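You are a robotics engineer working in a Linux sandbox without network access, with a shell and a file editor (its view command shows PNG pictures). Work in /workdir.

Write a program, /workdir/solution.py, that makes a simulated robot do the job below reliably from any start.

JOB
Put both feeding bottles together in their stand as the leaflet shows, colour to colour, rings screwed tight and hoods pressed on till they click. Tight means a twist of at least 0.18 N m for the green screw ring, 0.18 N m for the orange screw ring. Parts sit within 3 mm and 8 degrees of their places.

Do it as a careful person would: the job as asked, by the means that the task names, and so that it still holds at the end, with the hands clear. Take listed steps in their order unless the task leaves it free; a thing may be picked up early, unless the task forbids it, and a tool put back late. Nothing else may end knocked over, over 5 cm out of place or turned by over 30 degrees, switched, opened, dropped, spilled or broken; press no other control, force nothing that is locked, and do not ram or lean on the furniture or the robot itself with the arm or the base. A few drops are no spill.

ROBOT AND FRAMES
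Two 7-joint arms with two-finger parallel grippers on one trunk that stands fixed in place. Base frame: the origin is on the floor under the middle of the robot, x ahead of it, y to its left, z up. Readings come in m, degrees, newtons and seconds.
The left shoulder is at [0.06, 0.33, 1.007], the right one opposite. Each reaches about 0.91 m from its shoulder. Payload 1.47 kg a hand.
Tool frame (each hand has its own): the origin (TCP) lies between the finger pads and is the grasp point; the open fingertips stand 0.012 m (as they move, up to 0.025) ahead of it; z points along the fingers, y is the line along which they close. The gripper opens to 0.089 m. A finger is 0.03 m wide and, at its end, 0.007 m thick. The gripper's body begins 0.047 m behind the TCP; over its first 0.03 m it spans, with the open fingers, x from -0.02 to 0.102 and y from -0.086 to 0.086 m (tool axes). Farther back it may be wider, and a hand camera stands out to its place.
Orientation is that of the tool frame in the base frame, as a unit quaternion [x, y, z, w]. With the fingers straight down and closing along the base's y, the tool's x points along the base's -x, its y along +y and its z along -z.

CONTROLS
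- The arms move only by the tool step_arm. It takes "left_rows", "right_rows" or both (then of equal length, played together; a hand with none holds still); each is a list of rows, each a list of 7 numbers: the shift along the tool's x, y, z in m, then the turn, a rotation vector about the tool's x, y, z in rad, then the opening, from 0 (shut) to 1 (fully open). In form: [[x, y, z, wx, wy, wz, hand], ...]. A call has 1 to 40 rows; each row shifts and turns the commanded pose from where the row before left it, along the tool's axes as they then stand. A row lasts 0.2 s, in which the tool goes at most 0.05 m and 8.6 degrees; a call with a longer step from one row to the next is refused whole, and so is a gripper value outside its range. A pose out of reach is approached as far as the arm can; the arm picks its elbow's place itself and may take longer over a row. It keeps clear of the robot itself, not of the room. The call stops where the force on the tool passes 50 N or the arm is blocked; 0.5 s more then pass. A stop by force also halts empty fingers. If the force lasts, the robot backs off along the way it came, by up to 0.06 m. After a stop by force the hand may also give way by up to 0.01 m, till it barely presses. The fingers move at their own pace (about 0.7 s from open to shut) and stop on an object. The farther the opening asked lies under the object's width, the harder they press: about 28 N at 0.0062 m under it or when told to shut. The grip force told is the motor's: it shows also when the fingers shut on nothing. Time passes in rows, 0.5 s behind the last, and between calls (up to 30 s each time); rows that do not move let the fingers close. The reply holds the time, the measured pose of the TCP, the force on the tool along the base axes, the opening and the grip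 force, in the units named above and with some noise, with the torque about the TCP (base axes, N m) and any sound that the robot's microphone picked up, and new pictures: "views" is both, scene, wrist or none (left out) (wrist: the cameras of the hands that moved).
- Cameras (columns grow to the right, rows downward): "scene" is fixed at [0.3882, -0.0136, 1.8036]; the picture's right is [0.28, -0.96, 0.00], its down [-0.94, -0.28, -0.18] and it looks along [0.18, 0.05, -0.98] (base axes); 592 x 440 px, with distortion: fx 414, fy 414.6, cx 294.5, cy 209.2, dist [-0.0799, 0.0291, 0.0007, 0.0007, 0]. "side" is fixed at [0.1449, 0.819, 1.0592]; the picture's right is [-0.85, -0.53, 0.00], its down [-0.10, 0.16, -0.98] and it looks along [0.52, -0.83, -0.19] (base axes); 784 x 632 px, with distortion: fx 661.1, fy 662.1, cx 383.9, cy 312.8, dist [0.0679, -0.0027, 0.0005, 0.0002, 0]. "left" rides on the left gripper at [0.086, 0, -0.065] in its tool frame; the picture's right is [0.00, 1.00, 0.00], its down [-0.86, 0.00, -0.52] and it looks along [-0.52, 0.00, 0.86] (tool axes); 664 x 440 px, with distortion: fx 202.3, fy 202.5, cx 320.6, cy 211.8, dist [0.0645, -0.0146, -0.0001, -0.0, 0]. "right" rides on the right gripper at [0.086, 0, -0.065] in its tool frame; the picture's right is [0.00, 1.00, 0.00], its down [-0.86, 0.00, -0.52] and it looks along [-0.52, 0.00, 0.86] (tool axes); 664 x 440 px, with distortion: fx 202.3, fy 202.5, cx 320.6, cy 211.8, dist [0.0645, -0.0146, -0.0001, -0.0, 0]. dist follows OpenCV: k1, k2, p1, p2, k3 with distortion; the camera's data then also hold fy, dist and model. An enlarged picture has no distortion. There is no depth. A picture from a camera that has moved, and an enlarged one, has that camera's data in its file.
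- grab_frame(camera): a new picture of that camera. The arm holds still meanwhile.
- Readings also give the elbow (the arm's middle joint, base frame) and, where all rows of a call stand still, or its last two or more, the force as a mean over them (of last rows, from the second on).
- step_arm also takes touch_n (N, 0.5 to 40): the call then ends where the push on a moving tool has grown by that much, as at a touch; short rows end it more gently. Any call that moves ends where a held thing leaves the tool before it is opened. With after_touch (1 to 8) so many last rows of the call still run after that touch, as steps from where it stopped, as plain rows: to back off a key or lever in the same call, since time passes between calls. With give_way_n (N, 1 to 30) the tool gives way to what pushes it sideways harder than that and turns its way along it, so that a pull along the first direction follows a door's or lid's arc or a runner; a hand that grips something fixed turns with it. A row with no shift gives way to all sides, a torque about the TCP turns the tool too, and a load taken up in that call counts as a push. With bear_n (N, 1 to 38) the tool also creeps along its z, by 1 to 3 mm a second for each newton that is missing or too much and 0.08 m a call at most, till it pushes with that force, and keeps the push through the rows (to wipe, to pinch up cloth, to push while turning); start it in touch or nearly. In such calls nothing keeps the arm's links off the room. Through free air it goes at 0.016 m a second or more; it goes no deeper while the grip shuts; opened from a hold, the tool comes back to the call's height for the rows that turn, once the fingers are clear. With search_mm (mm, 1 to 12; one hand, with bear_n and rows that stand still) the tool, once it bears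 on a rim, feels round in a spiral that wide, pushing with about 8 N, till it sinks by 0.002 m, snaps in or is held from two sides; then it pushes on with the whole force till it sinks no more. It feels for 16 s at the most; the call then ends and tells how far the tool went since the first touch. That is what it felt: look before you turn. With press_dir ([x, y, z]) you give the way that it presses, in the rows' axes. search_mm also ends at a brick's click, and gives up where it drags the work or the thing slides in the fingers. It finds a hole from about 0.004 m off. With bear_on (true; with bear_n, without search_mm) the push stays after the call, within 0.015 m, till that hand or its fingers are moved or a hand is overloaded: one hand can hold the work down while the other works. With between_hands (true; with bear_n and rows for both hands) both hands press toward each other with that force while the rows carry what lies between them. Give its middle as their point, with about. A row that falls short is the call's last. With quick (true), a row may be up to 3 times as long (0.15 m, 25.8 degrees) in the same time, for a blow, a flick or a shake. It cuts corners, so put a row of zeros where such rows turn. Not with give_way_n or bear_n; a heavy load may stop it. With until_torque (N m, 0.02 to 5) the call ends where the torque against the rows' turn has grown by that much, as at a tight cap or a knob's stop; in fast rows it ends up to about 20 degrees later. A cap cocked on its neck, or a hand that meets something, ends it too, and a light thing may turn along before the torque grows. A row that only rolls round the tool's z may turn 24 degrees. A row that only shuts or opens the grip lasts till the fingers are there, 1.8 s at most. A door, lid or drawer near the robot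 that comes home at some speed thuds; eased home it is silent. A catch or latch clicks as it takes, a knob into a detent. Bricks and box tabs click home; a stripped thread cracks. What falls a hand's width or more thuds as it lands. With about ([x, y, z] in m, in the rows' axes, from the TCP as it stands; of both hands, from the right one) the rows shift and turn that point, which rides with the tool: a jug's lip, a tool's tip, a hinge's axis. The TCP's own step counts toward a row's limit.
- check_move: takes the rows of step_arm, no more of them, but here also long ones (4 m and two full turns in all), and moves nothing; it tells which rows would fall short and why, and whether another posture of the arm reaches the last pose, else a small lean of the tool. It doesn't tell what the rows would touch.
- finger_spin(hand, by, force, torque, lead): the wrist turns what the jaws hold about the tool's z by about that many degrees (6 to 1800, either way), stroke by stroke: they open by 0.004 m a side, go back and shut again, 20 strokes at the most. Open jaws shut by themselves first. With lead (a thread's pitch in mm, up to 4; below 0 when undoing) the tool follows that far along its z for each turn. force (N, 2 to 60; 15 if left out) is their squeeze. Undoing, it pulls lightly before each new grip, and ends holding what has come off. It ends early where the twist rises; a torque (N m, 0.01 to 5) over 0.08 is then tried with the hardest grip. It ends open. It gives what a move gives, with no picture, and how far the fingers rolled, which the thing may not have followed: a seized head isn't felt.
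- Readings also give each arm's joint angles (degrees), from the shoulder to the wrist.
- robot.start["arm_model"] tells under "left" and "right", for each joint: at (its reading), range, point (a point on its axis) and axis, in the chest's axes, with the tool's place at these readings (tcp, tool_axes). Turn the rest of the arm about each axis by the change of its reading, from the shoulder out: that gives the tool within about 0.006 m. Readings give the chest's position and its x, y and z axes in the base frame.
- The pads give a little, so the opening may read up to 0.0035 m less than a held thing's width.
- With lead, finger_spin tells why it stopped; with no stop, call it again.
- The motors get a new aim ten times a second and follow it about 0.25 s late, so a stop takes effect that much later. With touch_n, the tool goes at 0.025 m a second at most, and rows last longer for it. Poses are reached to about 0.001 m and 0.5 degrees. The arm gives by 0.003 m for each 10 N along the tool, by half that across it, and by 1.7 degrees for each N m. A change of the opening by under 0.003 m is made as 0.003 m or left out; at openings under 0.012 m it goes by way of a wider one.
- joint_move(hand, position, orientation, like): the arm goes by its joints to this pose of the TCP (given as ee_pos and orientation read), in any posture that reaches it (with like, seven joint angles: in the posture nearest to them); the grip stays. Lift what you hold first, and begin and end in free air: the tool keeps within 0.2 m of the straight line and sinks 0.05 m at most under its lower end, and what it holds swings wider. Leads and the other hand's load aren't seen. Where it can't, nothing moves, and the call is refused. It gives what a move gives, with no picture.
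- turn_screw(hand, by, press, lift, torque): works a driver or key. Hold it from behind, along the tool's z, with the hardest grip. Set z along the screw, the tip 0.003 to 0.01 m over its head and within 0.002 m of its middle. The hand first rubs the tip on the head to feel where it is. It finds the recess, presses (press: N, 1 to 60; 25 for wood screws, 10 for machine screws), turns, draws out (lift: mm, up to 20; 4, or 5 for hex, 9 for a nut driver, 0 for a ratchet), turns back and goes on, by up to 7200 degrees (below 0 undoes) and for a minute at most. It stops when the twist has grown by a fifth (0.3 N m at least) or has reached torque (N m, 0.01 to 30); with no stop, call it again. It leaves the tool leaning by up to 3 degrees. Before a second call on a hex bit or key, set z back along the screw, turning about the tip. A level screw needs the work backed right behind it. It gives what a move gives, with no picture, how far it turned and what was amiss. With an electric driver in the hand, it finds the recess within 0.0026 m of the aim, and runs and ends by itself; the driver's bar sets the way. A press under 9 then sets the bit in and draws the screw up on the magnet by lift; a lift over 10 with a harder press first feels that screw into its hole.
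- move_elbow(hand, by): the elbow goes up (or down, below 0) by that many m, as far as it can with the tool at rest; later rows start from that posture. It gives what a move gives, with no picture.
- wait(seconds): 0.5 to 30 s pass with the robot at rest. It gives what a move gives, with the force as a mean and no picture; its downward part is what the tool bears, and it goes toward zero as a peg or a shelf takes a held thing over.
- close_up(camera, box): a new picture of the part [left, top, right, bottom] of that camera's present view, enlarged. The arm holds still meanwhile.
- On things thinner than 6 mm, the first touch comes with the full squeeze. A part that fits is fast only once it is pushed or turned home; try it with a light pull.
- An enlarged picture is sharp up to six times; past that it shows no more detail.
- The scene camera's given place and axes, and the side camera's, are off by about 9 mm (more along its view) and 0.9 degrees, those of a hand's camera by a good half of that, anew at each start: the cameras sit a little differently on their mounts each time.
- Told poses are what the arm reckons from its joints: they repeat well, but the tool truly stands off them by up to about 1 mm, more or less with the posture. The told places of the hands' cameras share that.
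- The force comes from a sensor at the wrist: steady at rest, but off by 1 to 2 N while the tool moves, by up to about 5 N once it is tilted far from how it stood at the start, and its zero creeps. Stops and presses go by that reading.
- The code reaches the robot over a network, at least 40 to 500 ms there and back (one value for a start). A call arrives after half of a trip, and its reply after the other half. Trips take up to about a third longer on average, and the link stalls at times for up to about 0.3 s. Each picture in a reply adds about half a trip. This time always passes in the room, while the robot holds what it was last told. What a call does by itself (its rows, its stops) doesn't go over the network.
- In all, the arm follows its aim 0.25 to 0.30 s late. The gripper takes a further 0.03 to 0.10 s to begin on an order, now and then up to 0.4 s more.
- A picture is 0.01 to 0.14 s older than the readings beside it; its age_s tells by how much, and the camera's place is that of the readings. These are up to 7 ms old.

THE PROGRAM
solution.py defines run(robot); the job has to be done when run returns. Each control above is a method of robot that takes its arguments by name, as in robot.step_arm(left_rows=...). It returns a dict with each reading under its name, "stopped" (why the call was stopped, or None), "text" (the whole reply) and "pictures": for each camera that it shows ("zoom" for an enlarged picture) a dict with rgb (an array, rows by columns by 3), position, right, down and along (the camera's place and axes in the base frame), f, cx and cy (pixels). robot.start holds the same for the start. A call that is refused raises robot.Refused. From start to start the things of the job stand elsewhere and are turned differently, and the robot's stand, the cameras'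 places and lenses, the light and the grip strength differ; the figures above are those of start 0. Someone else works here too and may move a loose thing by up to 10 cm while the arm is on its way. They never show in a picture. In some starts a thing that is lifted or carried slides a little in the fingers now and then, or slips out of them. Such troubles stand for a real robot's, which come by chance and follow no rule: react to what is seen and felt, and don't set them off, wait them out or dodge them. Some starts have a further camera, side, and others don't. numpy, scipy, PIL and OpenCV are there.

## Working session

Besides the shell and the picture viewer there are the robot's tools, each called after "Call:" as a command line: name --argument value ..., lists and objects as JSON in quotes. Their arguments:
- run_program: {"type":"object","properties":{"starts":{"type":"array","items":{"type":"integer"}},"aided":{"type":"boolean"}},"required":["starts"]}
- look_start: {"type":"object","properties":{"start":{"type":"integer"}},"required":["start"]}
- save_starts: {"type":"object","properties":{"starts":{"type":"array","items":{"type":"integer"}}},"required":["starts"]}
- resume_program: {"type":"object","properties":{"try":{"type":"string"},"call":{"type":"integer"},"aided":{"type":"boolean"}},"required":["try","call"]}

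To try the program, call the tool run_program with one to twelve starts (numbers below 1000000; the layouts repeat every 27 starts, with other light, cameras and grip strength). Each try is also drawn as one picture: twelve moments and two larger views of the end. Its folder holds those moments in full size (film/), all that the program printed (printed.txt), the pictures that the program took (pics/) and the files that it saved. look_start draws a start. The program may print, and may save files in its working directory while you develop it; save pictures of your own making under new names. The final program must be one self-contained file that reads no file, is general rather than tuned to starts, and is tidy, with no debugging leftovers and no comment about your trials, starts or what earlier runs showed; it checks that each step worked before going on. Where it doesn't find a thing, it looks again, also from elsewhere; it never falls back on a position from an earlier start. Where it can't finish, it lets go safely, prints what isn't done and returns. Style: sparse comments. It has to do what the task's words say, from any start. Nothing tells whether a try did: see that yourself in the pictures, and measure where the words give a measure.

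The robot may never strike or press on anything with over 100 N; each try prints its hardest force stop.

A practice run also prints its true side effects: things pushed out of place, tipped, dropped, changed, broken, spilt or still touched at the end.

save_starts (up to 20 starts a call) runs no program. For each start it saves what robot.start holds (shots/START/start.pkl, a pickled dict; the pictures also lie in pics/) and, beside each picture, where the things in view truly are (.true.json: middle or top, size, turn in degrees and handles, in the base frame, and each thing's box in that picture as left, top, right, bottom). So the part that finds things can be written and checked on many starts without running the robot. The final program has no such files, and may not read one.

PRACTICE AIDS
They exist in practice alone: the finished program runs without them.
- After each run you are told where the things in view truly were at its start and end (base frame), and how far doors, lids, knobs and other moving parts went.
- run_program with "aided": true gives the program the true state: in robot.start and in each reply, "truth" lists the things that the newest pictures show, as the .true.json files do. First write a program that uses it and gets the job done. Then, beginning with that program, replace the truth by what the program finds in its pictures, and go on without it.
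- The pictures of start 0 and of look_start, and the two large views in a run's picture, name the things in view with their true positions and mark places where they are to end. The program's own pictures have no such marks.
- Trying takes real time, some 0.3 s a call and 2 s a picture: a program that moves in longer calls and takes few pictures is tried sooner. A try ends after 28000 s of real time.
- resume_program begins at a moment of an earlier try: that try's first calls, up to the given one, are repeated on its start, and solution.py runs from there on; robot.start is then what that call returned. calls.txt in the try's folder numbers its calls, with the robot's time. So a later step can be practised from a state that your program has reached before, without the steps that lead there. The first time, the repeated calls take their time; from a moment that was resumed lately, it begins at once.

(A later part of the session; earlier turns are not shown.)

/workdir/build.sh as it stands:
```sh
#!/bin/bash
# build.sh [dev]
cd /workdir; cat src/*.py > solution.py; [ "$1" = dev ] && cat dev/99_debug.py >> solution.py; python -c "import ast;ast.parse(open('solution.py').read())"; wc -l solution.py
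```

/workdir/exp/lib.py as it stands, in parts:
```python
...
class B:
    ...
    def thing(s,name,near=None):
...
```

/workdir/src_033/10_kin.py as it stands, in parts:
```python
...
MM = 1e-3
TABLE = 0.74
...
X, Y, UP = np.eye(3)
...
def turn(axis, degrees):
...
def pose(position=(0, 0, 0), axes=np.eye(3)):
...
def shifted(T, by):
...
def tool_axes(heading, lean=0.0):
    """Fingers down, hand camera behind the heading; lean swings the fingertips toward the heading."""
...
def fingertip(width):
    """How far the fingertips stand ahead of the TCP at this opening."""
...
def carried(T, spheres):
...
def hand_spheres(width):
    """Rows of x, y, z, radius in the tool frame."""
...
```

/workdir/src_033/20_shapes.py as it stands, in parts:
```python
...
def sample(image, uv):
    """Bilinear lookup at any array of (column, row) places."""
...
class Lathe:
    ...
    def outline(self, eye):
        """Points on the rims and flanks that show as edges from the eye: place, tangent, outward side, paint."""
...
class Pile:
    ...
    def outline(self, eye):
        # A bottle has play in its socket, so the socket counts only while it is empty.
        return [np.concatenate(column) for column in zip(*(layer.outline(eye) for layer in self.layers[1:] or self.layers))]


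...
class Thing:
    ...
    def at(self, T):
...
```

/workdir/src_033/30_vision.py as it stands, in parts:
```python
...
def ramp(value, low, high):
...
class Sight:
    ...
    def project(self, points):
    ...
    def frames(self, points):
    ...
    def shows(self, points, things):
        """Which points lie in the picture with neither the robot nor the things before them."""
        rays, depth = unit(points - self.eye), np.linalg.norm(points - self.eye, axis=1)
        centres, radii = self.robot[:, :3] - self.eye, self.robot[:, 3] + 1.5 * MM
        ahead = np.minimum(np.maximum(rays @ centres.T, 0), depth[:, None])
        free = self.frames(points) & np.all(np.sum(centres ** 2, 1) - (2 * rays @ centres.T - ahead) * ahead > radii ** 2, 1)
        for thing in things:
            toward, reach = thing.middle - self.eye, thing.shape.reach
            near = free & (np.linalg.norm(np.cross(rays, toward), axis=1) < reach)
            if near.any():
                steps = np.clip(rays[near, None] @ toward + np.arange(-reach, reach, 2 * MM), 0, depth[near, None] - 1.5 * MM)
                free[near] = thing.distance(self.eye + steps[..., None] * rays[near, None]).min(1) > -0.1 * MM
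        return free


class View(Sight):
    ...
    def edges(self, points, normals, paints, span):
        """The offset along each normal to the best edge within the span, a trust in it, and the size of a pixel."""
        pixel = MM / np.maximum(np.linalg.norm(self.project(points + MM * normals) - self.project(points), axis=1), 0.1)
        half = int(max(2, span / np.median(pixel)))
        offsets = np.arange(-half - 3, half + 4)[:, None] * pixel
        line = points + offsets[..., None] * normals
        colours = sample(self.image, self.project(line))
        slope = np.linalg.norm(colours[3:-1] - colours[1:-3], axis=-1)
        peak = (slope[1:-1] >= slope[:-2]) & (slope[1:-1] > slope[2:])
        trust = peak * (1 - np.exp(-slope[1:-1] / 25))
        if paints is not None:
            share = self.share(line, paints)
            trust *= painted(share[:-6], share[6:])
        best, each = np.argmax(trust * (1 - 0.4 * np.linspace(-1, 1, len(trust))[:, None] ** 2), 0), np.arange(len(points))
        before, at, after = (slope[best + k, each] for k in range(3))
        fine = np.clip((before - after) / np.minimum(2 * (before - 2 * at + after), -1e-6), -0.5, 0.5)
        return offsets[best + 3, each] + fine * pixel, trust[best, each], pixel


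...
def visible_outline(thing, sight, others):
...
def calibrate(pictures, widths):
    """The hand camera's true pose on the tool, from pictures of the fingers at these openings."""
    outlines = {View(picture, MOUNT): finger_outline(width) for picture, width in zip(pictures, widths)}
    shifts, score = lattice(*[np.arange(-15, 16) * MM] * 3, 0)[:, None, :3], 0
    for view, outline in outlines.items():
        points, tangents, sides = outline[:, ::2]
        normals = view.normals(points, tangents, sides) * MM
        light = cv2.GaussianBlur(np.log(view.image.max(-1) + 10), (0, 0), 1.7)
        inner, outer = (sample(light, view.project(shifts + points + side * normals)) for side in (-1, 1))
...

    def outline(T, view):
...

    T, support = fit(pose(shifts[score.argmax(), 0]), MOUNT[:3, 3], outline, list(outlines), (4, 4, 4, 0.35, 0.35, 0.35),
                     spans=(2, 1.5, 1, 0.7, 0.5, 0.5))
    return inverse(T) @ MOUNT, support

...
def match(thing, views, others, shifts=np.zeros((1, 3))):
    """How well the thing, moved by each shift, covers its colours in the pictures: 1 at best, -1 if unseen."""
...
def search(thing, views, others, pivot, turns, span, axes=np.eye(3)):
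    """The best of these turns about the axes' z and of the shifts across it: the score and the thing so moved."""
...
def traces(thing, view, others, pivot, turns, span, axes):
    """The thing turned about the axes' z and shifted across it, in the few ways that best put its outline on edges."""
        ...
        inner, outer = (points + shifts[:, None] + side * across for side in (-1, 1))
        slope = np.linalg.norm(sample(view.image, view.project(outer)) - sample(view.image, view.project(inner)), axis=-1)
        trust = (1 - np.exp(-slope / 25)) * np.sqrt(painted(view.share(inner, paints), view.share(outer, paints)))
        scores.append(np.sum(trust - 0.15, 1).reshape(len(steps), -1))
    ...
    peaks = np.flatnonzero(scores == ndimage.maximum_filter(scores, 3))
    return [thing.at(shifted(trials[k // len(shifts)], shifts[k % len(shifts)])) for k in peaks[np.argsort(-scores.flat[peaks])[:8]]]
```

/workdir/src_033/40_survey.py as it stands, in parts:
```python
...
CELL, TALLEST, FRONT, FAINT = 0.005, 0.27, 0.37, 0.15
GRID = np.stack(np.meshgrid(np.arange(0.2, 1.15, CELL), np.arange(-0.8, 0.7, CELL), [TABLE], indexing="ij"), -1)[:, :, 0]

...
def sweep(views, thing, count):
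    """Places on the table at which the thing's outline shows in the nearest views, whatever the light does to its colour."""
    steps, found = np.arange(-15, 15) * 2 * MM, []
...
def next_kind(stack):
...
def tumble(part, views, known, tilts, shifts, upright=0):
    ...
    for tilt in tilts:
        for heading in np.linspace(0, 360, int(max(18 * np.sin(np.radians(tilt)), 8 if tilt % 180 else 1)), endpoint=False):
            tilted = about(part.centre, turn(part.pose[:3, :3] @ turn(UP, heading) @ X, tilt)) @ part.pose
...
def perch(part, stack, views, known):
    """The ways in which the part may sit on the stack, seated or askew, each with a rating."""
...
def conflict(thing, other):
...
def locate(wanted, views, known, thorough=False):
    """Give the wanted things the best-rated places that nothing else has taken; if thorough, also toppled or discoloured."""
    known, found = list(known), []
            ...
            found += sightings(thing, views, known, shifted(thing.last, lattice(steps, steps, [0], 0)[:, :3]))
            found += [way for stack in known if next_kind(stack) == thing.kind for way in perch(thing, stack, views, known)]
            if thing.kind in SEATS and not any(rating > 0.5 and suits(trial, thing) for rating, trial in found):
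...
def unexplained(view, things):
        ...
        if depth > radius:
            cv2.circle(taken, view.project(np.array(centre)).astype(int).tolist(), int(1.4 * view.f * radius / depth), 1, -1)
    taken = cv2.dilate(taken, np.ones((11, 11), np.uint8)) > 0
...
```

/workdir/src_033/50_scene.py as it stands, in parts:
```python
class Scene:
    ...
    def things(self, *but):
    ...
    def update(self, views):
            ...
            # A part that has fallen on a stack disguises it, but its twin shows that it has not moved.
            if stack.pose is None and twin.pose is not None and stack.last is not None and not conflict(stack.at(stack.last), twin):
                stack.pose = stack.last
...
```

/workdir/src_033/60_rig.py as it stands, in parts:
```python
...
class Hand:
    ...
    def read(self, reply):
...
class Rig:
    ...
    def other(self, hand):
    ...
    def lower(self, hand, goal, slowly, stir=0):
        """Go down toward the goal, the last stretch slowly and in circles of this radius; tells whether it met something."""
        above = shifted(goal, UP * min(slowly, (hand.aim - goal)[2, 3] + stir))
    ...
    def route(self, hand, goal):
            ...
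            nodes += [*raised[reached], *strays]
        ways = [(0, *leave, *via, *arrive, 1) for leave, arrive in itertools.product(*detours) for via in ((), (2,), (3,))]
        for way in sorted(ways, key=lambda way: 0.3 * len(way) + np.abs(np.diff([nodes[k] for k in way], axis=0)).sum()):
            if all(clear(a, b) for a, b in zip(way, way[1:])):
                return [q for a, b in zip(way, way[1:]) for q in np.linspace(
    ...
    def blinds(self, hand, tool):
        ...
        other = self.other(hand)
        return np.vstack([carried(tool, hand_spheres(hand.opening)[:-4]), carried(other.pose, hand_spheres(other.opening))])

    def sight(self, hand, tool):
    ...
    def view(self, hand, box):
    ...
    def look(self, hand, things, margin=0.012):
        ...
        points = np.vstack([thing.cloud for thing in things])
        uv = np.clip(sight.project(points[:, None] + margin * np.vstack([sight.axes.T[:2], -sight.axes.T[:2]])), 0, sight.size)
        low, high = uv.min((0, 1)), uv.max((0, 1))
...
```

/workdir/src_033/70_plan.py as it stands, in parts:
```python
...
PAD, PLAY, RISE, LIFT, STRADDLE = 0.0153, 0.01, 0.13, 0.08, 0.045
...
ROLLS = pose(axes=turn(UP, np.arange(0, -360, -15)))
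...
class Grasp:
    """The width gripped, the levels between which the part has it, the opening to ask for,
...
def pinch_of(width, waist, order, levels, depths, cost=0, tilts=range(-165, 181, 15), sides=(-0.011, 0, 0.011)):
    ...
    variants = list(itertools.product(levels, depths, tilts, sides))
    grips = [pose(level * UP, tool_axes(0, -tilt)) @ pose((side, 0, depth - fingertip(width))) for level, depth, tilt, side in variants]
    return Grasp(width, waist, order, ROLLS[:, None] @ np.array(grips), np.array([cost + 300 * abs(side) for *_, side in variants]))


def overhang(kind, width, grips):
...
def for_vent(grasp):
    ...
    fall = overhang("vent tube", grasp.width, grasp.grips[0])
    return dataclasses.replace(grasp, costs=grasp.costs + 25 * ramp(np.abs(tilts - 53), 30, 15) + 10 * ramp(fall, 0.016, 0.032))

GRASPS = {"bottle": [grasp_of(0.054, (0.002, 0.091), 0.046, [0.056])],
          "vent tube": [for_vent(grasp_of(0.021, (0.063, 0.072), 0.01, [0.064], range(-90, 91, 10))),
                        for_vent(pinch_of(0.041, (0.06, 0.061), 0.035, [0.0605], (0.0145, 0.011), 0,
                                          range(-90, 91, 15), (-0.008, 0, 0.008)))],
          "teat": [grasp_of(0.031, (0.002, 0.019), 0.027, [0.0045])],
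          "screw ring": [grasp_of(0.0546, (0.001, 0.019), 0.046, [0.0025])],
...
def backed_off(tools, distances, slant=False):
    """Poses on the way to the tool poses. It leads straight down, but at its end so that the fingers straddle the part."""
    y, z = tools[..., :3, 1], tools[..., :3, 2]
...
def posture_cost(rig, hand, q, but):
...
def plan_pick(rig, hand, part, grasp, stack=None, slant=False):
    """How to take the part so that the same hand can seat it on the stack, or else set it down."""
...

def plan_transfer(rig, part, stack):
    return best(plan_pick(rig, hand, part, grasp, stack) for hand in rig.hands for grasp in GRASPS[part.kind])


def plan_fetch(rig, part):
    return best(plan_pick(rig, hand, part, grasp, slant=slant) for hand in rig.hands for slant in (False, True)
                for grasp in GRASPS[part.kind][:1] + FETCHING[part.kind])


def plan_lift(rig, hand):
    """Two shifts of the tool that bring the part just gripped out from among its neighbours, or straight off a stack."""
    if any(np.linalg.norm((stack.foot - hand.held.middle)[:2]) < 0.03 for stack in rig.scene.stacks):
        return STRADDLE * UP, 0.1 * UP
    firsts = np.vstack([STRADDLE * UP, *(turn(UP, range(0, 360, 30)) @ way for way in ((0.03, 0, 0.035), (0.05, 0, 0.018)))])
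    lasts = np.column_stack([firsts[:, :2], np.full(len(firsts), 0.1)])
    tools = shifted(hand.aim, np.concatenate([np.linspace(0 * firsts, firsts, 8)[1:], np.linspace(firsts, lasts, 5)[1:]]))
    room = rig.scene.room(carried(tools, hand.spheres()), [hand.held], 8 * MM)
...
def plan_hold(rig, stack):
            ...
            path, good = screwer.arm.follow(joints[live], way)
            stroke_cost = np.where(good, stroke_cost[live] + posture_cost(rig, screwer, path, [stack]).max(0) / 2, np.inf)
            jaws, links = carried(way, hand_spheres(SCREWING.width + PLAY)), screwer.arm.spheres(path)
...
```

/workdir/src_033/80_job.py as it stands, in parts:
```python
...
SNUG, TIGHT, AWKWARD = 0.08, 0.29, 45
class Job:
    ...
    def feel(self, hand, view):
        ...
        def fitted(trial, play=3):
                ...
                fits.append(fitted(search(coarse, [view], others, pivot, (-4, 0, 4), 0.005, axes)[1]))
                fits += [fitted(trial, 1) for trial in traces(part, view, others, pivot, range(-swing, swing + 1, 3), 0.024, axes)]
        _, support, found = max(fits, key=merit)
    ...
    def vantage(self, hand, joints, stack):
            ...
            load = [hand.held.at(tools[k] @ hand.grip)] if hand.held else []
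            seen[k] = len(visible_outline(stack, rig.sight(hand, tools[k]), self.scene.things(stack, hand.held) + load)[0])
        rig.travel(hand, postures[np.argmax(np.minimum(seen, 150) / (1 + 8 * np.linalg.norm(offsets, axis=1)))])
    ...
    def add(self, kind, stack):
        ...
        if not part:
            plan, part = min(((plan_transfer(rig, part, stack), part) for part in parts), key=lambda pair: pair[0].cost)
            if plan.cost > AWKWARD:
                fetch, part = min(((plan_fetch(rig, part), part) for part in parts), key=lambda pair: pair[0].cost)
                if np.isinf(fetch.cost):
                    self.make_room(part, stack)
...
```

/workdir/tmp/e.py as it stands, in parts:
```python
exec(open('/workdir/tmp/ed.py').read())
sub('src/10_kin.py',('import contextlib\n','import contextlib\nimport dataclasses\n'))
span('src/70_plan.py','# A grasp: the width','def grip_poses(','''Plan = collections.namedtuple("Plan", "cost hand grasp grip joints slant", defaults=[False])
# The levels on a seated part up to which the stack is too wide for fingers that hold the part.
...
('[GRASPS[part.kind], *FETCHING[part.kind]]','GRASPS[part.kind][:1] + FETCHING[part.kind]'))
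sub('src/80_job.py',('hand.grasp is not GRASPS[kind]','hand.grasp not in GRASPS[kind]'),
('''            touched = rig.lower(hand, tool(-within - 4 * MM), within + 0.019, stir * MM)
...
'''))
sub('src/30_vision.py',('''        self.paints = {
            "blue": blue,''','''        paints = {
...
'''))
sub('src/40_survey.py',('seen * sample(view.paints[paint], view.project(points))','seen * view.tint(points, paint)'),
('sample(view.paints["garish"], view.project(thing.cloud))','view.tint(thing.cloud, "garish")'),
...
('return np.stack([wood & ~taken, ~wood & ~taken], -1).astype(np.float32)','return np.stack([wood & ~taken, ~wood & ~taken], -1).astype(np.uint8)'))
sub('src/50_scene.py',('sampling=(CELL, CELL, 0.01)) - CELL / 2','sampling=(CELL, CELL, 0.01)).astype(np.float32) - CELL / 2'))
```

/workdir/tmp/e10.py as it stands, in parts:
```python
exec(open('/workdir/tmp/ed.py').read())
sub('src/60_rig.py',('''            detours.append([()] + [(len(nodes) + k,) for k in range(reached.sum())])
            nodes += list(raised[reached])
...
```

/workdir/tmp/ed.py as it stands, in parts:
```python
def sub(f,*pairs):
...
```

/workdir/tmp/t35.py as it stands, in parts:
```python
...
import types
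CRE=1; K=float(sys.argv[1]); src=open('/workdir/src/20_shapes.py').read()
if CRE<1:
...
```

```bash
cd /workdir && python - <<'E'
exec(open('tmp/ed.py').read())
sub('src/20_shapes.py',('''        return [np.concatenate(column) for column in zip(*(layer.outline(eye) for layer in self.layers[1:] or self.layers))]''',
'''        outlines = [layer.outline(eye) for layer in self.layers[1:] or self.layers]
        return [np.concatenate(column) for column in zip(*outlines)]'''))
sub('src/30_vision.py',
('''        free = self.frames(points) & np.all(np.sum(centres ** 2, 1) - (2 * rays @ centres.T - ahead) * ahead > radii ** 2, 1)''',
'''        passes = np.sum(centres ** 2, 1) - (2 * rays @ centres.T - ahead) * ahead > radii ** 2
        free = self.frames(points) & passes.all(1)'''),
('''                steps = np.clip(rays[near, None] @ toward + np.arange(-reach, reach, 2 * MM), 0, depth[near, None] - 1.5 * MM)''',
'''                steps = rays[near, None] @ toward + np.arange(-reach, reach, 2 * MM)
                steps = np.clip(steps, 0, depth[near, None] - 1.5 * MM)'''),
('''        best, each = np.argmax(trust * (1 - 0.4 * np.linspace(-1, 1, len(trust))[:, None] ** 2), 0), np.arange(len(points))''',
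'''        nearness = 1 - 0.4 * np.linspace(-1, 1, len(trust))[:, None] ** 2
        best, each = np.argmax(trust * nearness, 0), np.arange(len(points))'''),
('''list(outlines), (4, 4, 4, 0.35, 0.35, 0.35),
                     spans=''','''list(outlines),
                     (4, 4, 4, 0.35, 0.35, 0.35), spans='''),
('''        slope = np.linalg.norm(sample(view.image, view.project(outer)) - sample(view.image, view.project(inner)), axis=-1)
''','''        change = sample(view.image, view.project(outer)) - sample(view.image, view.project(inner))
        slope = np.linalg.norm(change, axis=-1)
'''),
('''    return [thing.at(shifted(trials[k // len(shifts)], shifts[k % len(shifts)])) for k in peaks[np.argsort(-scores.flat[peaks])[:8]]]''',
'''    highest = peaks[np.argsort(-scores.flat[peaks])[:8]]
    return [thing.at(shifted(trials[k // len(shifts)], shifts[k % len(shifts)])) for k in highest]'''))
sub('src/40_survey.py',
('''GRID = np.stack(np.meshgrid(np.arange(0.2, 1.15, CELL), np.arange(-0.8, 0.7, CELL), [TABLE], indexing="ij"), -1)[:, :, 0]''',
'''GRID = np.dstack(np.meshgrid(np.arange(0.2, 1.15, CELL), np.arange(-0.8, 0.7, CELL), [TABLE], indexing="ij"))'''),
('''shows in the nearest views, whatever the light does to its colour."""''','''shows, whatever the light does to its colour."""'''),
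('''        for heading in np.linspace(0, 360, int(max(18 * np.sin(np.radians(tilt)), 8 if tilt % 180 else 1)), endpoint=False):''',
'''        count = int(max(18 * np.sin(np.radians(tilt)), 8 if tilt % 180 else 1))
        for heading in np.linspace(0, 360, count, endpoint=False):'''),
('''"""Give the wanted things the best-rated places that nothing else has taken; if thorough, also toppled or discoloured."""''',
'''"""Give the wanted things the best-rated places still free; if thorough, also toppled or discoloured."""'''),
('''            found += [way for stack in known if next_kind(stack) == thing.kind for way in perch(thing, stack, views, known)]''',
'''            for stack in known:
                if next_kind(stack) == thing.kind:
                    found += perch(thing, stack, views, known)'''),
('''            cv2.circle(taken, view.project(np.array(centre)).astype(int).tolist(), int(1.4 * view.f * radius / depth), 1, -1)''',
'''            middle = view.project(np.array(centre)).astype(int).tolist()
            cv2.circle(taken, middle, int(1.4 * view.f * radius / depth), 1, -1)'''))
sub('src/50_scene.py',
('''            if stack.pose is None and twin.pose is not None and stack.last is not None and not conflict(stack.at(stack.last), twin):''',
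'''            lost = stack.pose is None and stack.last is not None
            if lost and twin.pose is not None and not conflict(stack.at(stack.last), twin):'''))
sub('src/60_rig.py',
('''"""Go down toward the goal, the last stretch slowly and in circles of this radius; tells whether it met something."""''',
'''"""Go down toward the goal, at last slowly and in circles of this radius; tells whether it met something."""'''),
('''        ways = [(0, *leave, *via, *arrive, 1) for leave, arrive in itertools.product(*detours) for via in ((), (2,), (3,))]
        for way in sorted(ways, key=lambda way: 0.3 * len(way) + np.abs(np.diff([nodes[k] for k in way], axis=0)).sum()):
''','''        ways = [(0, *leave, *via, *arrive, 1) for leave, arrive, via in itertools.product(*detours, ((), (2,), (3,)))]
        ways.sort(key=lambda way: 0.3 * len(way) + np.abs(np.diff([nodes[k] for k in way], axis=0)).sum())
        for way in ways:
'''),
('''        return np.vstack([carried(tool, hand_spheres(hand.opening)[:-4]), carried(other.pose, hand_spheres(other.opening))])''',
'''        return np.vstack([carried(tool, hand_spheres(hand.opening)[:-4]),
                          carried(other.pose, hand_spheres(other.opening))])'''),
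('''        uv = np.clip(sight.project(points[:, None] + margin * np.vstack([sight.axes.T[:2], -sight.axes.T[:2]])), 0, sight.size)''',
'''        around = margin * np.vstack([sight.axes.T[:2], -sight.axes.T[:2]])
        uv = np.clip(sight.project(points[:, None] + around), 0, sight.size)'''))
sub('src/70_plan.py',
('''    grips = [pose(level * UP, tool_axes(0, -tilt)) @ pose((side, 0, depth - fingertip(width))) for level, depth, tilt, side in variants]
    return Grasp(width, waist, order, ROLLS[:, None] @ np.array(grips), np.array([cost + 300 * abs(side) for *_, side in variants]))''',
'''    grips = [pose(level * UP, tool_axes(0, -tilt)) @ pose((side, 0, depth - fingertip(width)))
             for level, depth, tilt, side in variants]
    costs = [cost + 300 * abs(side) for *_, side in variants]
    return Grasp(width, waist, order, ROLLS[:, None] @ np.array(grips), np.array(costs))'''),
('''    return dataclasses.replace(grasp, costs=grasp.costs + 25 * ramp(np.abs(tilts - 53), 30, 15) + 10 * ramp(fall, 0.016, 0.032))''',
'''    costs = grasp.costs + 25 * ramp(np.abs(tilts - 53), 30, 15) + 10 * ramp(fall, 0.016, 0.032)
    return dataclasses.replace(grasp, costs=costs)'''),
('''"""Poses on the way to the tool poses. It leads straight down, but at its end so that the fingers straddle the part."""''',
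'''"""Poses on the way to the tool poses: straight down, and at last so that the fingers straddle the part."""'''),
('''"""Two shifts of the tool that bring the part just gripped out from among its neighbours, or straight off a stack."""''',
'''"""Two shifts that bring the part just gripped out from among its neighbours, or straight off a stack."""'''),
('''    firsts = np.vstack([STRADDLE * UP, *(turn(UP, range(0, 360, 30)) @ way for way in ((0.03, 0, 0.035), (0.05, 0, 0.018)))])''',
'''    slants = [turn(UP, range(0, 360, 30)) @ way for way in ((0.03, 0, 0.035), (0.05, 0, 0.018))]
    firsts = np.vstack([STRADDLE * UP, *slants])'''),
('''    tools = shifted(hand.aim, np.concatenate([np.linspace(0 * firsts, firsts, 8)[1:], np.linspace(firsts, lasts, 5)[1:]]))''',
'''    ways = np.concatenate([np.linspace(0 * firsts, firsts, 8)[1:], np.linspace(firsts, lasts, 5)[1:]])
    tools = shifted(hand.aim, ways)'''),
('''            stroke_cost = np.where(good, stroke_cost[live] + posture_cost(rig, screwer, path, [stack]).max(0) / 2, np.inf)''',
'''            strain = posture_cost(rig, screwer, path, [stack]).max(0)
            stroke_cost = np.where(good, stroke_cost[live] + strain / 2, np.inf)'''),
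('''def plan_transfer(rig, part, stack):
    return best(plan_pick(rig, hand, part, grasp, stack) for hand in rig.hands for grasp in GRASPS[part.kind])
''','''def plan_transfer(rig, part, stack):
    return best(plan_pick(rig, hand, part, grasp, stack) for hand in rig.hands for grasp in GRASPS[part.kind])


def easiest(parts, planner):
    """The best of the parts' plans, and its part."""
    return min(((planner(part), part) for part in parts), key=lambda pair: pair[0].cost)
'''))
sub('src/80_job.py',
('''                fits += [fitted(trial, 1) for trial in traces(part, view, others, pivot, range(-swing, swing + 1, 3), 0.024, axes)]''',
'''                trials = traces(part, view, others, pivot, range(-swing, swing + 1, 3), 0.024, axes)
                fits += [fitted(trial, 1) for trial in trials]'''),
('''            seen[k] = len(visible_outline(stack, rig.sight(hand, tools[k]), self.scene.things(stack, hand.held) + load)[0])''',
'''            others = self.scene.things(stack, hand.held) + load
            seen[k] = len(visible_outline(stack, rig.sight(hand, tools[k]), others)[0])'''),
('''            plan, part = min(((plan_transfer(rig, part, stack), part) for part in parts), key=lambda pair: pair[0].cost)
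            if plan.cost > AWKWARD:
                fetch, part = min(((plan_fetch(rig, part), part) for part in parts), key=lambda pair: pair[0].cost)
''','''            transfer = functools.partial(plan_transfer, rig, stack=stack)
            plan, part = easiest(parts, transfer)
            if plan.cost > AWKWARD:
                fetch, part = easiest(parts, functools.partial(plan_fetch, rig))
'''),
('''                plan, part = min(((plan_transfer(rig, part, stack), part) for part in parts), key=lambda pair: pair[0].cost)''',
'''                plan, part = easiest(parts, transfer)'''))
E
./build.sh; awk 'length>120 {print FILENAME":"FNR": "length}' src/*.py; python - <<'E'
import numpy as np
CELL=.005;TABLE=.74
a=np.stack(np.meshgrid(np.arange(0.2, 1.15, CELL), np.arange(-0.8, 0.7, CELL), [TABLE], indexing="ij"), -1)[:, :, 0]
b=np.dstack(np.meshgrid(np.arange(0.2, 1.15, CELL), np.arange(-0.8, 0.7, CELL), [TABLE], indexing="ij"))
print(a.shape,np.array_equal(a,b))
import glob,re,collections
snd=collections.Counter(); F=[]; T=[]
for f in sorted(glob.glob('/workdir/runs/03[0-3]_*/printed.txt')):
    L=open(f).read().split('\n'); step=''; pf=[]; tz=[]
    for i,l in enumerate(L):
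        m=re.match(r'\s*\d+ > (\w+)',l)
        if m:
            if step=='press' and pf: F.append(round(max(pf)-pf[0]))
            if step=='tighten' and tz: T.append(max(tz))
            step=m[1]; pf=[]; tz=[]
        m=re.search(r'F \[ *(\S+) +(\S+) +(\S+?) *\] Tz (\S+)',l)
        if m: pf.append(float(m[3]))
        m=re.search(r"heard: ([^']*)",l)
        if m: snd[step,m[1][:30]]+=1
    if step=='press' and pf: F.append(round(max(pf)-pf[0]))
print(snd); print(sorted(F))
E
```

```text
1971 solution.py
(190, 300, 3) True
Counter({('press', 'snap'): 63, ('add', 'thud'): 4, ('recover', 'thud, thud, thud, thud'): 1, ('recover', 'thud, thud'): 1, ('survey', 'thud'): 1, ('recover', 'thud'): 1, ('survey', 'thud, thud'): 1})
[15, 16, 16, 16, 16, 17, 17, 17, 17, 19, 19, 20, 20, 20, 21, 21, 21, 21, 22, 22, 22, 22, 23, 23, 23, 24, 24, 24, 24, 25, 25, 25, 25, 25, 26, 26, 26, 27, 28, 28, 28, 28, 29, 29, 29, 29, 29, 30, 30, 30, 30, 31, 32, 32, 32, 32, 32, 33, 33, 33, 33, 33, 33]
```

```bash
cd /workdir; timeout 300 python tmp/t20.py 4 2>&1 | tail -3 | cut -c1-200; timeout 300 python tmp/t28.py 026_start110 2>&1 | tail -3 | cut -c1-200; ./build.sh dev
```

```text
4 19s v(0.68,0.33):-|F l w8 t-60 c42; [H l w54 t75 c16 S r w55 t30 c47 30]
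10 12 miss [] bad [] low [] false []
2055 solution.py
```

Call:
run_program --starts '[168,169,170,171,172,173,174,175,176,177]'

```text
start 168: the program ran to its end; ended at 865 s after 561 calls; force stops 0; side effects: none; picture: runs/034_start168/film.png
truly, at the start (base frame, m): bottle stand middle [0.597, 0.143, 0.757], turned 100.0 degrees; green feeding bottle middle [0.551, -0.196, 0.799], turned -129.0 degrees; vent tube middle [0.763, 0.435, 0.754], turned -63.0 degrees; teat middle [0.582, 0.375, 0.761], turned 132.0 degrees; orange feeding bottle middle [0.655, -0.117, 0.799], turned 75.0 degrees; vent tube middle [0.557, 0.336, 0.754], turned -9.0 degrees; teat middle [0.434, 0.053, 0.761], turned -117.0 degrees; green screw ring middle [0.516, -0.025, 0.75], turned 77.0 degrees; green hood middle [0.761, -0.203, 0.765], turned -40.0 degrees; orange screw ring middle [0.433, -0.227, 0.75], turned 21.0 degrees; orange hood middle [0.46, 0.346, 0.765], turned 133.0 degrees; cone sieve middle [0.465, -0.37, 0.774], turned -90.0 degrees; drip rack middle [0.671, 0.354, 0.774], turned -91.0 degrees
truly, at the end (base frame, m): bottle stand middle [0.597, 0.143, 0.757], turned 100.0 degrees; green feeding bottle middle [0.605, 0.098, 0.809], turned -100.0 degrees; vent tube middle [0.606, 0.098, 0.845], turned -161.0 degrees; teat middle [0.589, 0.188, 0.892], turned 120.0 degrees; orange feeding bottle middle [0.59, 0.189, 0.809], turned 102.0 degrees; vent tube middle [0.589, 0.188, 0.845], turned -21.0 degrees; teat middle [0.606, 0.098, 0.892], turned -120.0 degrees; green screw ring middle [0.605, 0.098, 0.866], turned -81.0 degrees; green hood middle [0.605, 0.098, 0.895], turned -10.0 degrees; orange screw ring middle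 [0.59, 0.189, 0.866], turned -106.0 degrees; orange hood middle [0.59, 0.189, 0.895], turned 119.0 degrees; cone sieve middle [0.465, -0.37, 0.774], turned -90.0 degrees; pulp cup middle [0.465, -0.48, 0.769], turned -90.0 degrees; berry press crank middle [0.474, -0.602, 0.762], turned -84.0 degrees; press bowl middle [0.629, -0.35, 0.773], turned -12.0 degrees; juice cup middle [0.465, -0.72, 0.769], turned -90.0 degrees
                                                                                                                                                                                                                                                                                                                                                                                                                                                                                                                                                                                                                                                                                                                                                                                                                                                                                                                                                                                                                                                                                                                                                                                                                                                                                                                                                                                                                                                                                                                                                                                                                                                                                                                                                                                                                                                                                                                                                                                                                                                    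                                                                                                                                                                                                                                                                                                                                                                                                                                                                                                          
END calls 561 real 1492 cpu 107 None

start 169: the program ran to its end; ended at 1324 s after 700 calls; force stops 0; side effects: none; picture: runs/034_start169/film.png
truly, at the start (base frame, m): bottle stand middle [0.678, -0.023, 0.757], turned -146.0 degrees; green feeding bottle middle [0.605, -0.161, 0.799], turned -20.0 degrees; vent tube middle [0.651, 0.21, 0.754], turned -51.0 degrees; teat middle [0.743, 0.181, 0.761], turned -117.0 degrees; orange feeding bottle middle [0.71, -0.258, 0.799], turned -121.0 degrees; vent tube middle [0.788, 0.325, 0.755], turned 130.0 degrees; teat middle [0.519, 0.084, 0.761], turned -116.0 degrees; green screw ring middle [0.622, 0.112, 0.75], turned -9.0 degrees; green hood middle [0.592, -0.266, 0.765], turned -145.0 degrees; orange screw ring middle [0.516, -0.016, 0.75], turned -71.0 degrees; orange hood middle [0.538, 0.203, 0.765], turned 62.0 degrees; pulp cup middle [0.565, -0.53, 0.769], turned -90.0 degrees; berry press crank middle [0.574, -0.652, 0.762], turned -84.0 degrees; juice cup middle [0.565, -0.77, 0.769], turned -90.0 degrees; cone sieve middle [0.565, -0.42, 0.774], turned -90.0 degrees; auger middle [0.575, -0.881, 0.806], turned -90.0 degrees
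truly, at the end (base frame, m): bottle stand middle [0.678, -0.024, 0.757], turned -146.0 degrees; green feeding bottle middle [0.717, 0.002, 0.809], turned -6.0 degrees; vent tube middle [0.717, 0.002, 0.845], turned -22.0 degrees; teat middle [0.641, -0.049, 0.892], turned 165.0 degrees; orange feeding bottle middle [0.641, -0.049, 0.809], turned -91.0 degrees; vent tube middle [0.641, -0.049, 0.845], turned 131.0 degrees; teat middle [0.717, 0.002, 0.892], turned -124.0 degrees; green screw ring middle [0.717, 0.002, 0.866], turned 165.0 degrees; green hood middle [0.717, 0.002, 0.895], turned -111.0 degrees; orange screw ring middle [0.641, -0.049, 0.866], turned 117.0 degrees; orange hood middle [0.641, -0.049, 0.895], turned 41.0 degrees; cone sieve middle [0.565, -0.42, 0.774], turned -90.0 degrees; pulp cup middle [0.565, -0.53, 0.769], turned -90.0 degrees; berry press crank middle [0.574, -0.652, 0.762], turned -84.0 degrees
                                                                                                                                                                                                                                                                                                                                                                                                                                                                                                                                                                                                                                                                                                                                                                                                                                                                                                                                                                                                                                                                                                                                                                                                                                                                                                                                                                                                                                                                                                        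                                                                                                                                                                                                                                                                                                                                                                                                                                                                                                                                                                                                                                                                                                                                                                                                                                                                                                                                                                                                                                                      
END calls 700 real 2360 cpu 104 None

start 170: the program ran to its end; ended at 1022 s after 619 calls; force stops 0; side effects: none; picture: runs/034_start170/film.png
truly, at the start (base frame, m): bottle stand middle [0.69, 0.019, 0.757], turned 96.0 degrees; green feeding bottle middle [0.58, -0.13, 0.799], turned -167.0 degrees; vent tube middle [0.5, 0.363, 0.754], turned 156.0 degrees; teat middle [0.55, 0.268, 0.761], turned 96.0 degrees; orange feeding bottle middle [0.697, -0.163, 0.799], turned -127.0 degrees; vent tube middle [0.537, 0.18, 0.754], turned -120.0 degrees; teat middle [0.508, -0.047, 0.761], turned 98.0 degrees; green screw ring middle [0.893, 0.285, 0.75], turned 73.0 degrees; green hood middle [0.557, -0.255, 0.765], turned -59.0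 degrees; orange screw ring middle [0.495, -0.148, 0.75], turned -60.0 degrees; orange hood middle [0.607, 0.192, 0.765], turned 98.0 degrees; drip rack middle [0.7, 0.28, 0.774], turned -90.0 degrees; cone sieve middle [0.515, -0.42, 0.774], turned -90.0 degrees; press bowl middle [0.679, -0.4, 0.773], turned -12.0 degrees
truly, at the end (base frame, m): bottle stand middle [0.691, 0.018, 0.757], turned 96.0 degrees; green feeding bottle middle [0.695, -0.027, 0.809], turned -151.0 degrees; vent tube middle [0.686, 0.064, 0.845], turned -56.0 degrees; teat middle [0.685, 0.064, 0.892], turned 79.0 degrees; orange feeding bottle middle [0.686, 0.064, 0.809], turned -97.0 degrees; vent tube middle [0.696, -0.026, 0.845], turned 134.0 degrees; teat middle [0.696, -0.026, 0.892], turned 118.0 degrees; green screw ring middle [0.695, -0.027, 0.866], turned -66.0 degrees; green hood middle [0.695, -0.027, 0.895], turned -43.0 degrees; orange screw ring middle [0.686, 0.064, 0.866], turned 141.0 degrees; orange hood middle [0.686, 0.064, 0.895], turned 82.0 degrees; cone sieve middle [0.515, -0.42, 0.774], turned -90.0 degrees; pulp cup middle [0.515, -0.53, 0.769], turned -90.0 degrees; berry press crank middle [0.524, -0.652, 0.762], turned -84.0 degrees; press bowl middle [0.679, -0.4, 0.773], turned -12.0 degrees
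                                                                                                                                                                                                                                                                                                                                                                                                                                                                                                                                                                                                                                                                                                                                                                                                                                                                                                                                                                                                                                                                                                                                                                                                                                                                                                                                                                                                                                                                                                                                                                                                                                                                                                                                                                                                                                                                                                                                                                                                                                                                                                                                                                                                                                                                                                                                                                                                                                                                                                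                     
END calls 619 real 1725 cpu 180 ['181:the blue vent tube does not sit right']

start 171: the program ran to its end; ended at 933 s after 563 calls; force stops 0; side effects: none; picture: runs/034_start171/film.png
truly, at the start (base frame, m): bottle stand middle [0.6, 0.007, 0.757], turned -86.0 degrees; green feeding bottle middle [0.64, -0.168, 0.799], turned -72.0 degrees; vent tube middle [0.431, 0.165, 0.754], turned -65.0 degrees; teat middle [0.427, -0.006, 0.761], turned -98.0 degrees; orange feeding bottle middle [0.696, -0.266, 0.799], turned 57.0 degrees; vent tube middle [0.717, 0.347, 0.753], turned 87.0 degrees; teat middle [0.694, 0.113, 0.761], turned 168.0 degrees; green screw ring middle [0.527, 0.197, 0.75], turned 65.0 degrees; green hood middle [0.472, -0.24, 0.765], turned -26.0 degrees; orange screw ring middle [0.436, -0.095, 0.75], turned 73.0 degrees; orange hood middle [0.468, 0.3, 0.765], turned -80.0 degrees; cone sieve middle [0.465, -0.42, 0.774], turned -90.0 degrees; drip rack middle [0.65, 0.28, 0.774], turned -90.0 degrees; press bowl middle [0.629, -0.4, 0.773], turned -12.0 degrees
truly, at the end (base frame, m): bottle stand middle [0.602, 0.006, 0.757], turned -85.0 degrees; green feeding bottle middle [0.599, 0.052, 0.809], turned -55.0 degrees; vent tube middle [0.598, 0.051, 0.845], turned 52.0 degrees; teat middle [0.598, 0.052, 0.892], turned -74.0 degrees; orange feeding bottle middle [0.607, -0.04, 0.809], turned 84.0 degrees; vent tube middle [0.607, -0.04, 0.845], turned 141.0 degrees; teat middle [0.607, -0.039, 0.892], turned 71.0 degrees; green screw ring middle [0.599, 0.052, 0.866], turned -116.0 degrees; green hood middle [0.599, 0.052, 0.895], turned -11.0 degrees; orange screw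 ring middle [0.607, -0.04, 0.866], turned -101.0 degrees; orange hood middle [0.607, -0.04, 0.895], turned -110.0 degrees; cone sieve middle [0.465, -0.42, 0.774], turned -90.0 degrees; pulp cup middle [0.465, -0.53, 0.769], turned -90.0 degrees; berry press crank middle [0.474, -0.652, 0.762], turned -84.0 degrees; press bowl middle [0.629, -0.4, 0.773], turned -12.0 degrees; berry press foot middle [0.62, -0.645, 0.854], turned -90.0 degrees
                                                                                                                                                                                                                                                                                                                                                                                                                                                                                                                                                                                                                                                                                                                                                                                                                                                                                                                                                                                                                                                                                                                                                                                                                                                                                                                                                                                                                                                                                                                                                                                                                                                                                                                                                                                                                                                                                                                                                                                                                               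                                                                                                                                                                                                                                                                                                                                                                                                                                                                                                                               
END calls 563 real 1580 cpu 106 None

start 172: the program ran to its end; ended at 1180 s after 686 calls; force stops 0; side effects: none; picture: runs/034_start172/film.png
truly, at the start (base frame, m): bottle stand middle [0.684, -0.047, 0.757], turned -92.0 degrees; green feeding bottle middle [0.498, -0.11, 0.799], turned 23.0 degrees; vent tube middle [0.456, 0.12, 0.754], turned 173.0 degrees; teat middle [0.468, 0.017, 0.761], turned -155.0 degrees; orange feeding bottle middle [0.679, -0.198, 0.799], turned -176.0 degrees; vent tube middle [0.768, 0.14, 0.759], turned -99.0 degrees; teat middle [0.456, -0.261, 0.761], turned -43.0 degrees; green screw ring middle [0.58, 0.009, 0.75], turned 65.0 degrees; green hood middle [0.663, -0.31, 0.765], turned 104.0 degrees; orange screw ring middle [0.552, -0.337, 0.75], turned 143.0 degrees; orange hood middle [0.601, 0.127, 0.765], turned 63.0 degrees; drip rack middle [0.702, 0.174, 0.774], turned -90.0 degrees; cone sieve middle [0.515, -0.52, 0.774], turned -90.0 degrees
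truly, at the end (base frame, m): bottle stand middle [0.685, -0.047, 0.757], turned -92.0 degrees; green feeding bottle middle [0.687, -0.001, 0.809], turned 37.0 degrees; vent tube middle [0.687, -0.001, 0.845], turned 40.0 degrees; teat middle [0.685, -0.093, 0.892], turned 170.0 degrees; orange feeding bottle middle [0.684, -0.093, 0.809], turned -163.0 degrees; vent tube middle [0.685, -0.093, 0.845], turned 83.0 degrees; teat middle [0.686, -0.001, 0.892], turned -14.0 degrees; green screw ring middle [0.687, -0.001, 0.866], turned -107.0 degrees; green hood middle [0.687, -0.001, 0.895], turned 102.0 degrees; orange screw ring middle [0.684, -0.093, 0.866], turned -16.0 degrees; orange hood middle [0.684, -0.093, 0.895], turned 33.0 degrees; cone sieve middle [0.515, -0.52, 0.774], turned -90.0 degrees; pulp cup middle [0.515, -0.63, 0.769], turned -90.0 degrees; press bowl middle [0.679, -0.5, 0.773], turned -12.0 degrees
                                                                                                                                                                                                                                                                                                                                                                                                                                                                                                                                                                                                                                                                                                                                                                                                                                                                                                                                                                                                                                                                                                                                                                                                                                                                                                                                                                                                                                                                                                               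                                                                                                                                                                                                                                                                                                                                                                                                                                                                                                                                                                                                                                                                                                                                                                                                                                                
END calls 686 real 2116 cpu 383 ['499:stopped in row 10 (right hand): the held thing left the tool; the comm', '543:no hand can take the green hood', '543:no hand can take the green hood', '543:no hand can take the green hood']

start 173: the program ran to its end; ended at 951 s after 587 calls; force stops 0; side effects: none; picture: runs/034_start173/film.png
truly, at the start (base frame, m): bottle stand middle [0.677, 0.074, 0.757], turned -105.0 degrees; green feeding bottle middle [0.545, 0.124, 0.799], turned -48.0 degrees; vent tube middle [0.563, 0.009, 0.754], turned -35.0 degrees; teat middle [0.541, -0.188, 0.761], turned -166.0 degrees; orange feeding bottle middle [0.68, -0.114, 0.799], turned 4.0 degrees; vent tube middle [0.749, 0.37, 0.753], turned -20.0 degrees; teat middle [0.458, -0.008, 0.761], turned -11.0 degrees; green screw ring middle [0.545, 0.305, 0.75], turned 4.0 degrees; green hood middle [0.676, -0.234, 0.765], turned -63.0 degrees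; orange screw ring middle [0.514, -0.107, 0.75], turned -29.0 degrees; orange hood middle [0.451, 0.114, 0.765], turned 112.0 degrees; cone sieve middle [0.515, -0.42, 0.774], turned -90.0 degrees; drip rack middle [0.664, 0.283, 0.774], turned -101.0 degrees
truly, at the end (base frame, m): bottle stand middle [0.677, 0.074, 0.757], turned -105.0 degrees; green feeding bottle middle [0.69, 0.119, 0.809], turned -33.0 degrees; vent tube middle [0.69, 0.119, 0.845], turned 68.0 degrees; teat middle [0.666, 0.029, 0.892], turned -145.0 degrees; orange feeding bottle middle [0.666, 0.03, 0.809], turned 19.0 degrees; vent tube middle [0.666, 0.03, 0.845], turned 127.0 degrees; teat middle [0.69, 0.119, 0.892], turned 22.0 degrees; green screw ring middle [0.69, 0.119, 0.866], turned 177.0 degrees; green hood middle [0.69, 0.119, 0.895], turned -47.0 degrees; orange screw ring middle [0.666, 0.03, 0.866], turned 173.0 degrees; orange hood middle [0.666, 0.03, 0.895], turned 126.0 degrees; cone sieve middle [0.515, -0.42, 0.774], turned -90.0 degrees; pulp cup middle [0.515, -0.53, 0.769], turned -90.0 degrees; berry press crank middle [0.524, -0.652, 0.762], turned -84.0 degrees; press bowl middle [0.679, -0.4, 0.773], turned -12.0 degrees
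                                                                                                                                                                                                                                                                                                                                                                                                                                                                                                                                                                                                                                                                                                                                                                                                                                                                                                                                                                                                                                                                                                                                                                                                                                                                                                                                                                                                                                                                                                                                                                                                                                                                                                                                                                                                                                                                                                                                                                                                                                                                                                                                                                                                                                                                                                                                                                                                                                                                                                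                                                              
END calls 587 real 1632 cpu 111 None

start 174: the program ran to its end; ended at 1141 s after 712 calls; force stops 0; side effects: none; picture: runs/034_start174/film.png
truly, at the start (base frame, m): bottle stand middle [0.559, -0.008, 0.757], turned 179.0 degrees; green feeding bottle middle [0.57, -0.196, 0.799], turned 34.0 degrees; vent tube middle [0.559, 0.294, 0.754], turned -105.0 degrees; teat middle [0.425, -0.089, 0.761], turned 107.0 degrees; orange feeding bottle middle [0.701, -0.31, 0.799], turned 96.0 degrees; vent tube middle [0.45, 0.245, 0.754], turned -133.0 degrees; teat middle [0.595, -0.106, 0.761], turned -175.0 degrees; green screw ring middle [0.459, 0.149, 0.75], turned 155.0 degrees; green hood middle [0.506, -0.326, 0.765], turned -37.0 degrees; orange screw ring middle [0.412, 0.015, 0.75], turned 73.0 degrees; orange hood middle [0.592, 0.094, 0.765], turned -42.0 degrees; drip rack middle [0.65, 0.23, 0.774], turned -90.0 degrees; cone sieve middle [0.465, -0.47, 0.774], turned -90.0 degrees; press bowl middle [0.629, -0.45, 0.773], turned -12.0 degrees
truly, at the end (base frame, m): bottle stand middle [0.56, -0.009, 0.757], turned 180.0 degrees; green feeding bottle middle [0.607, -0.009, 0.809], turned 49.0 degrees; vent tube middle [0.514, -0.008, 0.845], turned 140.0 degrees; teat middle [0.607, -0.009, 0.892], turned 124.0 degrees; orange feeding bottle middle [0.514, -0.008, 0.809], turned 126.0 degrees; vent tube middle [0.607, -0.009, 0.845], turned -59.0 degrees; teat middle [0.514, -0.008, 0.892], turned -177.0 degrees; green screw ring middle [0.607, -0.009, 0.866], turned -32.0 degrees; green hood middle [0.607, -0.009, 0.895], turned 35.0 degrees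; orange screw ring middle [0.514, -0.008, 0.866], turned 41.0 degrees; orange hood middle [0.514, -0.008, 0.895], turned -29.0 degrees; cone sieve middle [0.465, -0.47, 0.774], turned -90.0 degrees; pulp cup middle [0.465, -0.58, 0.769], turned -90.0 degrees; press bowl middle [0.629, -0.45, 0.773], turned -12.0 degrees; berry press crank middle [0.474, -0.702, 0.762], turned -84.0 degrees
                                                                                                                                                                                                                                                                                                                                                                                                                                                                                                                                                                                                                                                                                                                                                                                                                                                                                                                                                                                                                                                                                                                                                                                                                                                                                                                                                                                                                                                                                                                                                                                                                                                                                                                                                                                                                                                                                                                                                                                                                                                                                      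                                                                                                                                                                                                                                                   
END calls 712 real 1949 cpu 297 ['268:the fingers did not close on the orange screw ring', '274:the orange screw ring is not where it was', '533:stopped (right hand): the held thing left the tool; the commanded pose', '604:the green hood has moved']

start 175: the program ran to its end; ended at 928 s after 588 calls; force stops 0; side effects: none; picture: runs/034_start175/film.png
truly, at the start (base frame, m): bottle stand middle [0.642, -0.047, 0.757], turned 144.0 degrees; green feeding bottle middle [0.71, -0.205, 0.799], turned 169.0 degrees; vent tube middle [0.78, 0.268, 0.754], turned -93.0 degrees; teat middle [0.487, -0.011, 0.761], turned -66.0 degrees; orange feeding bottle middle [0.591, -0.347, 0.799], turned 10.0 degrees; vent tube middle [0.671, 0.26, 0.754], turned -47.0 degrees; teat middle [0.478, -0.091, 0.761], turned -93.0 degrees; green screw ring middle [0.535, 0.225, 0.75], turned -40.0 degrees; green hood middle [0.72, -0.367, 0.765], turned 78.0 degrees; orange screw ring middle [0.549, -0.201, 0.75], turned 1.0 degrees; orange hood middle [0.474, 0.09, 0.765], turned -61.0 degrees; cone sieve middle [0.515, -0.52, 0.774], turned -90.0 degrees; press bowl middle [0.679, -0.5, 0.773], turned -12.0 degrees; drip rack middle [0.712, 0.165, 0.774], turned -69.0 degrees; pulp cup middle [0.515, -0.63, 0.769], turned -90.0 degrees
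truly, at the end (base frame, m): bottle stand middle [0.642, -0.047, 0.757], turned 144.0 degrees; green feeding bottle middle [0.68, -0.074, 0.809], turned 169.0 degrees; vent tube middle [0.68, -0.074, 0.845], turned 156.0 degrees; teat middle [0.68, -0.074, 0.892], turned -65.0 degrees; orange feeding bottle middle [0.606, -0.019, 0.809], turned 39.0 degrees; vent tube middle [0.606, -0.02, 0.845], turned 48.0 degrees; teat middle [0.606, -0.02, 0.892], turned -79.0 degrees; green screw ring middle [0.68, -0.074, 0.866], turned 115.0 degrees; green hood middle [0.68, -0.074, 0.895], turned 138.0 degrees; orange screw ring middle [0.606, -0.019, 0.866], turned -157.0 degrees; orange hood middle [0.606, -0.019, 0.895], turned -76.0 degrees; cone sieve middle [0.515, -0.52, 0.774], turned -90.0 degrees; pulp cup middle [0.515, -0.63, 0.769], turned -90.0 degrees; press bowl middle [0.679, -0.5, 0.773], turned -12.0 degrees
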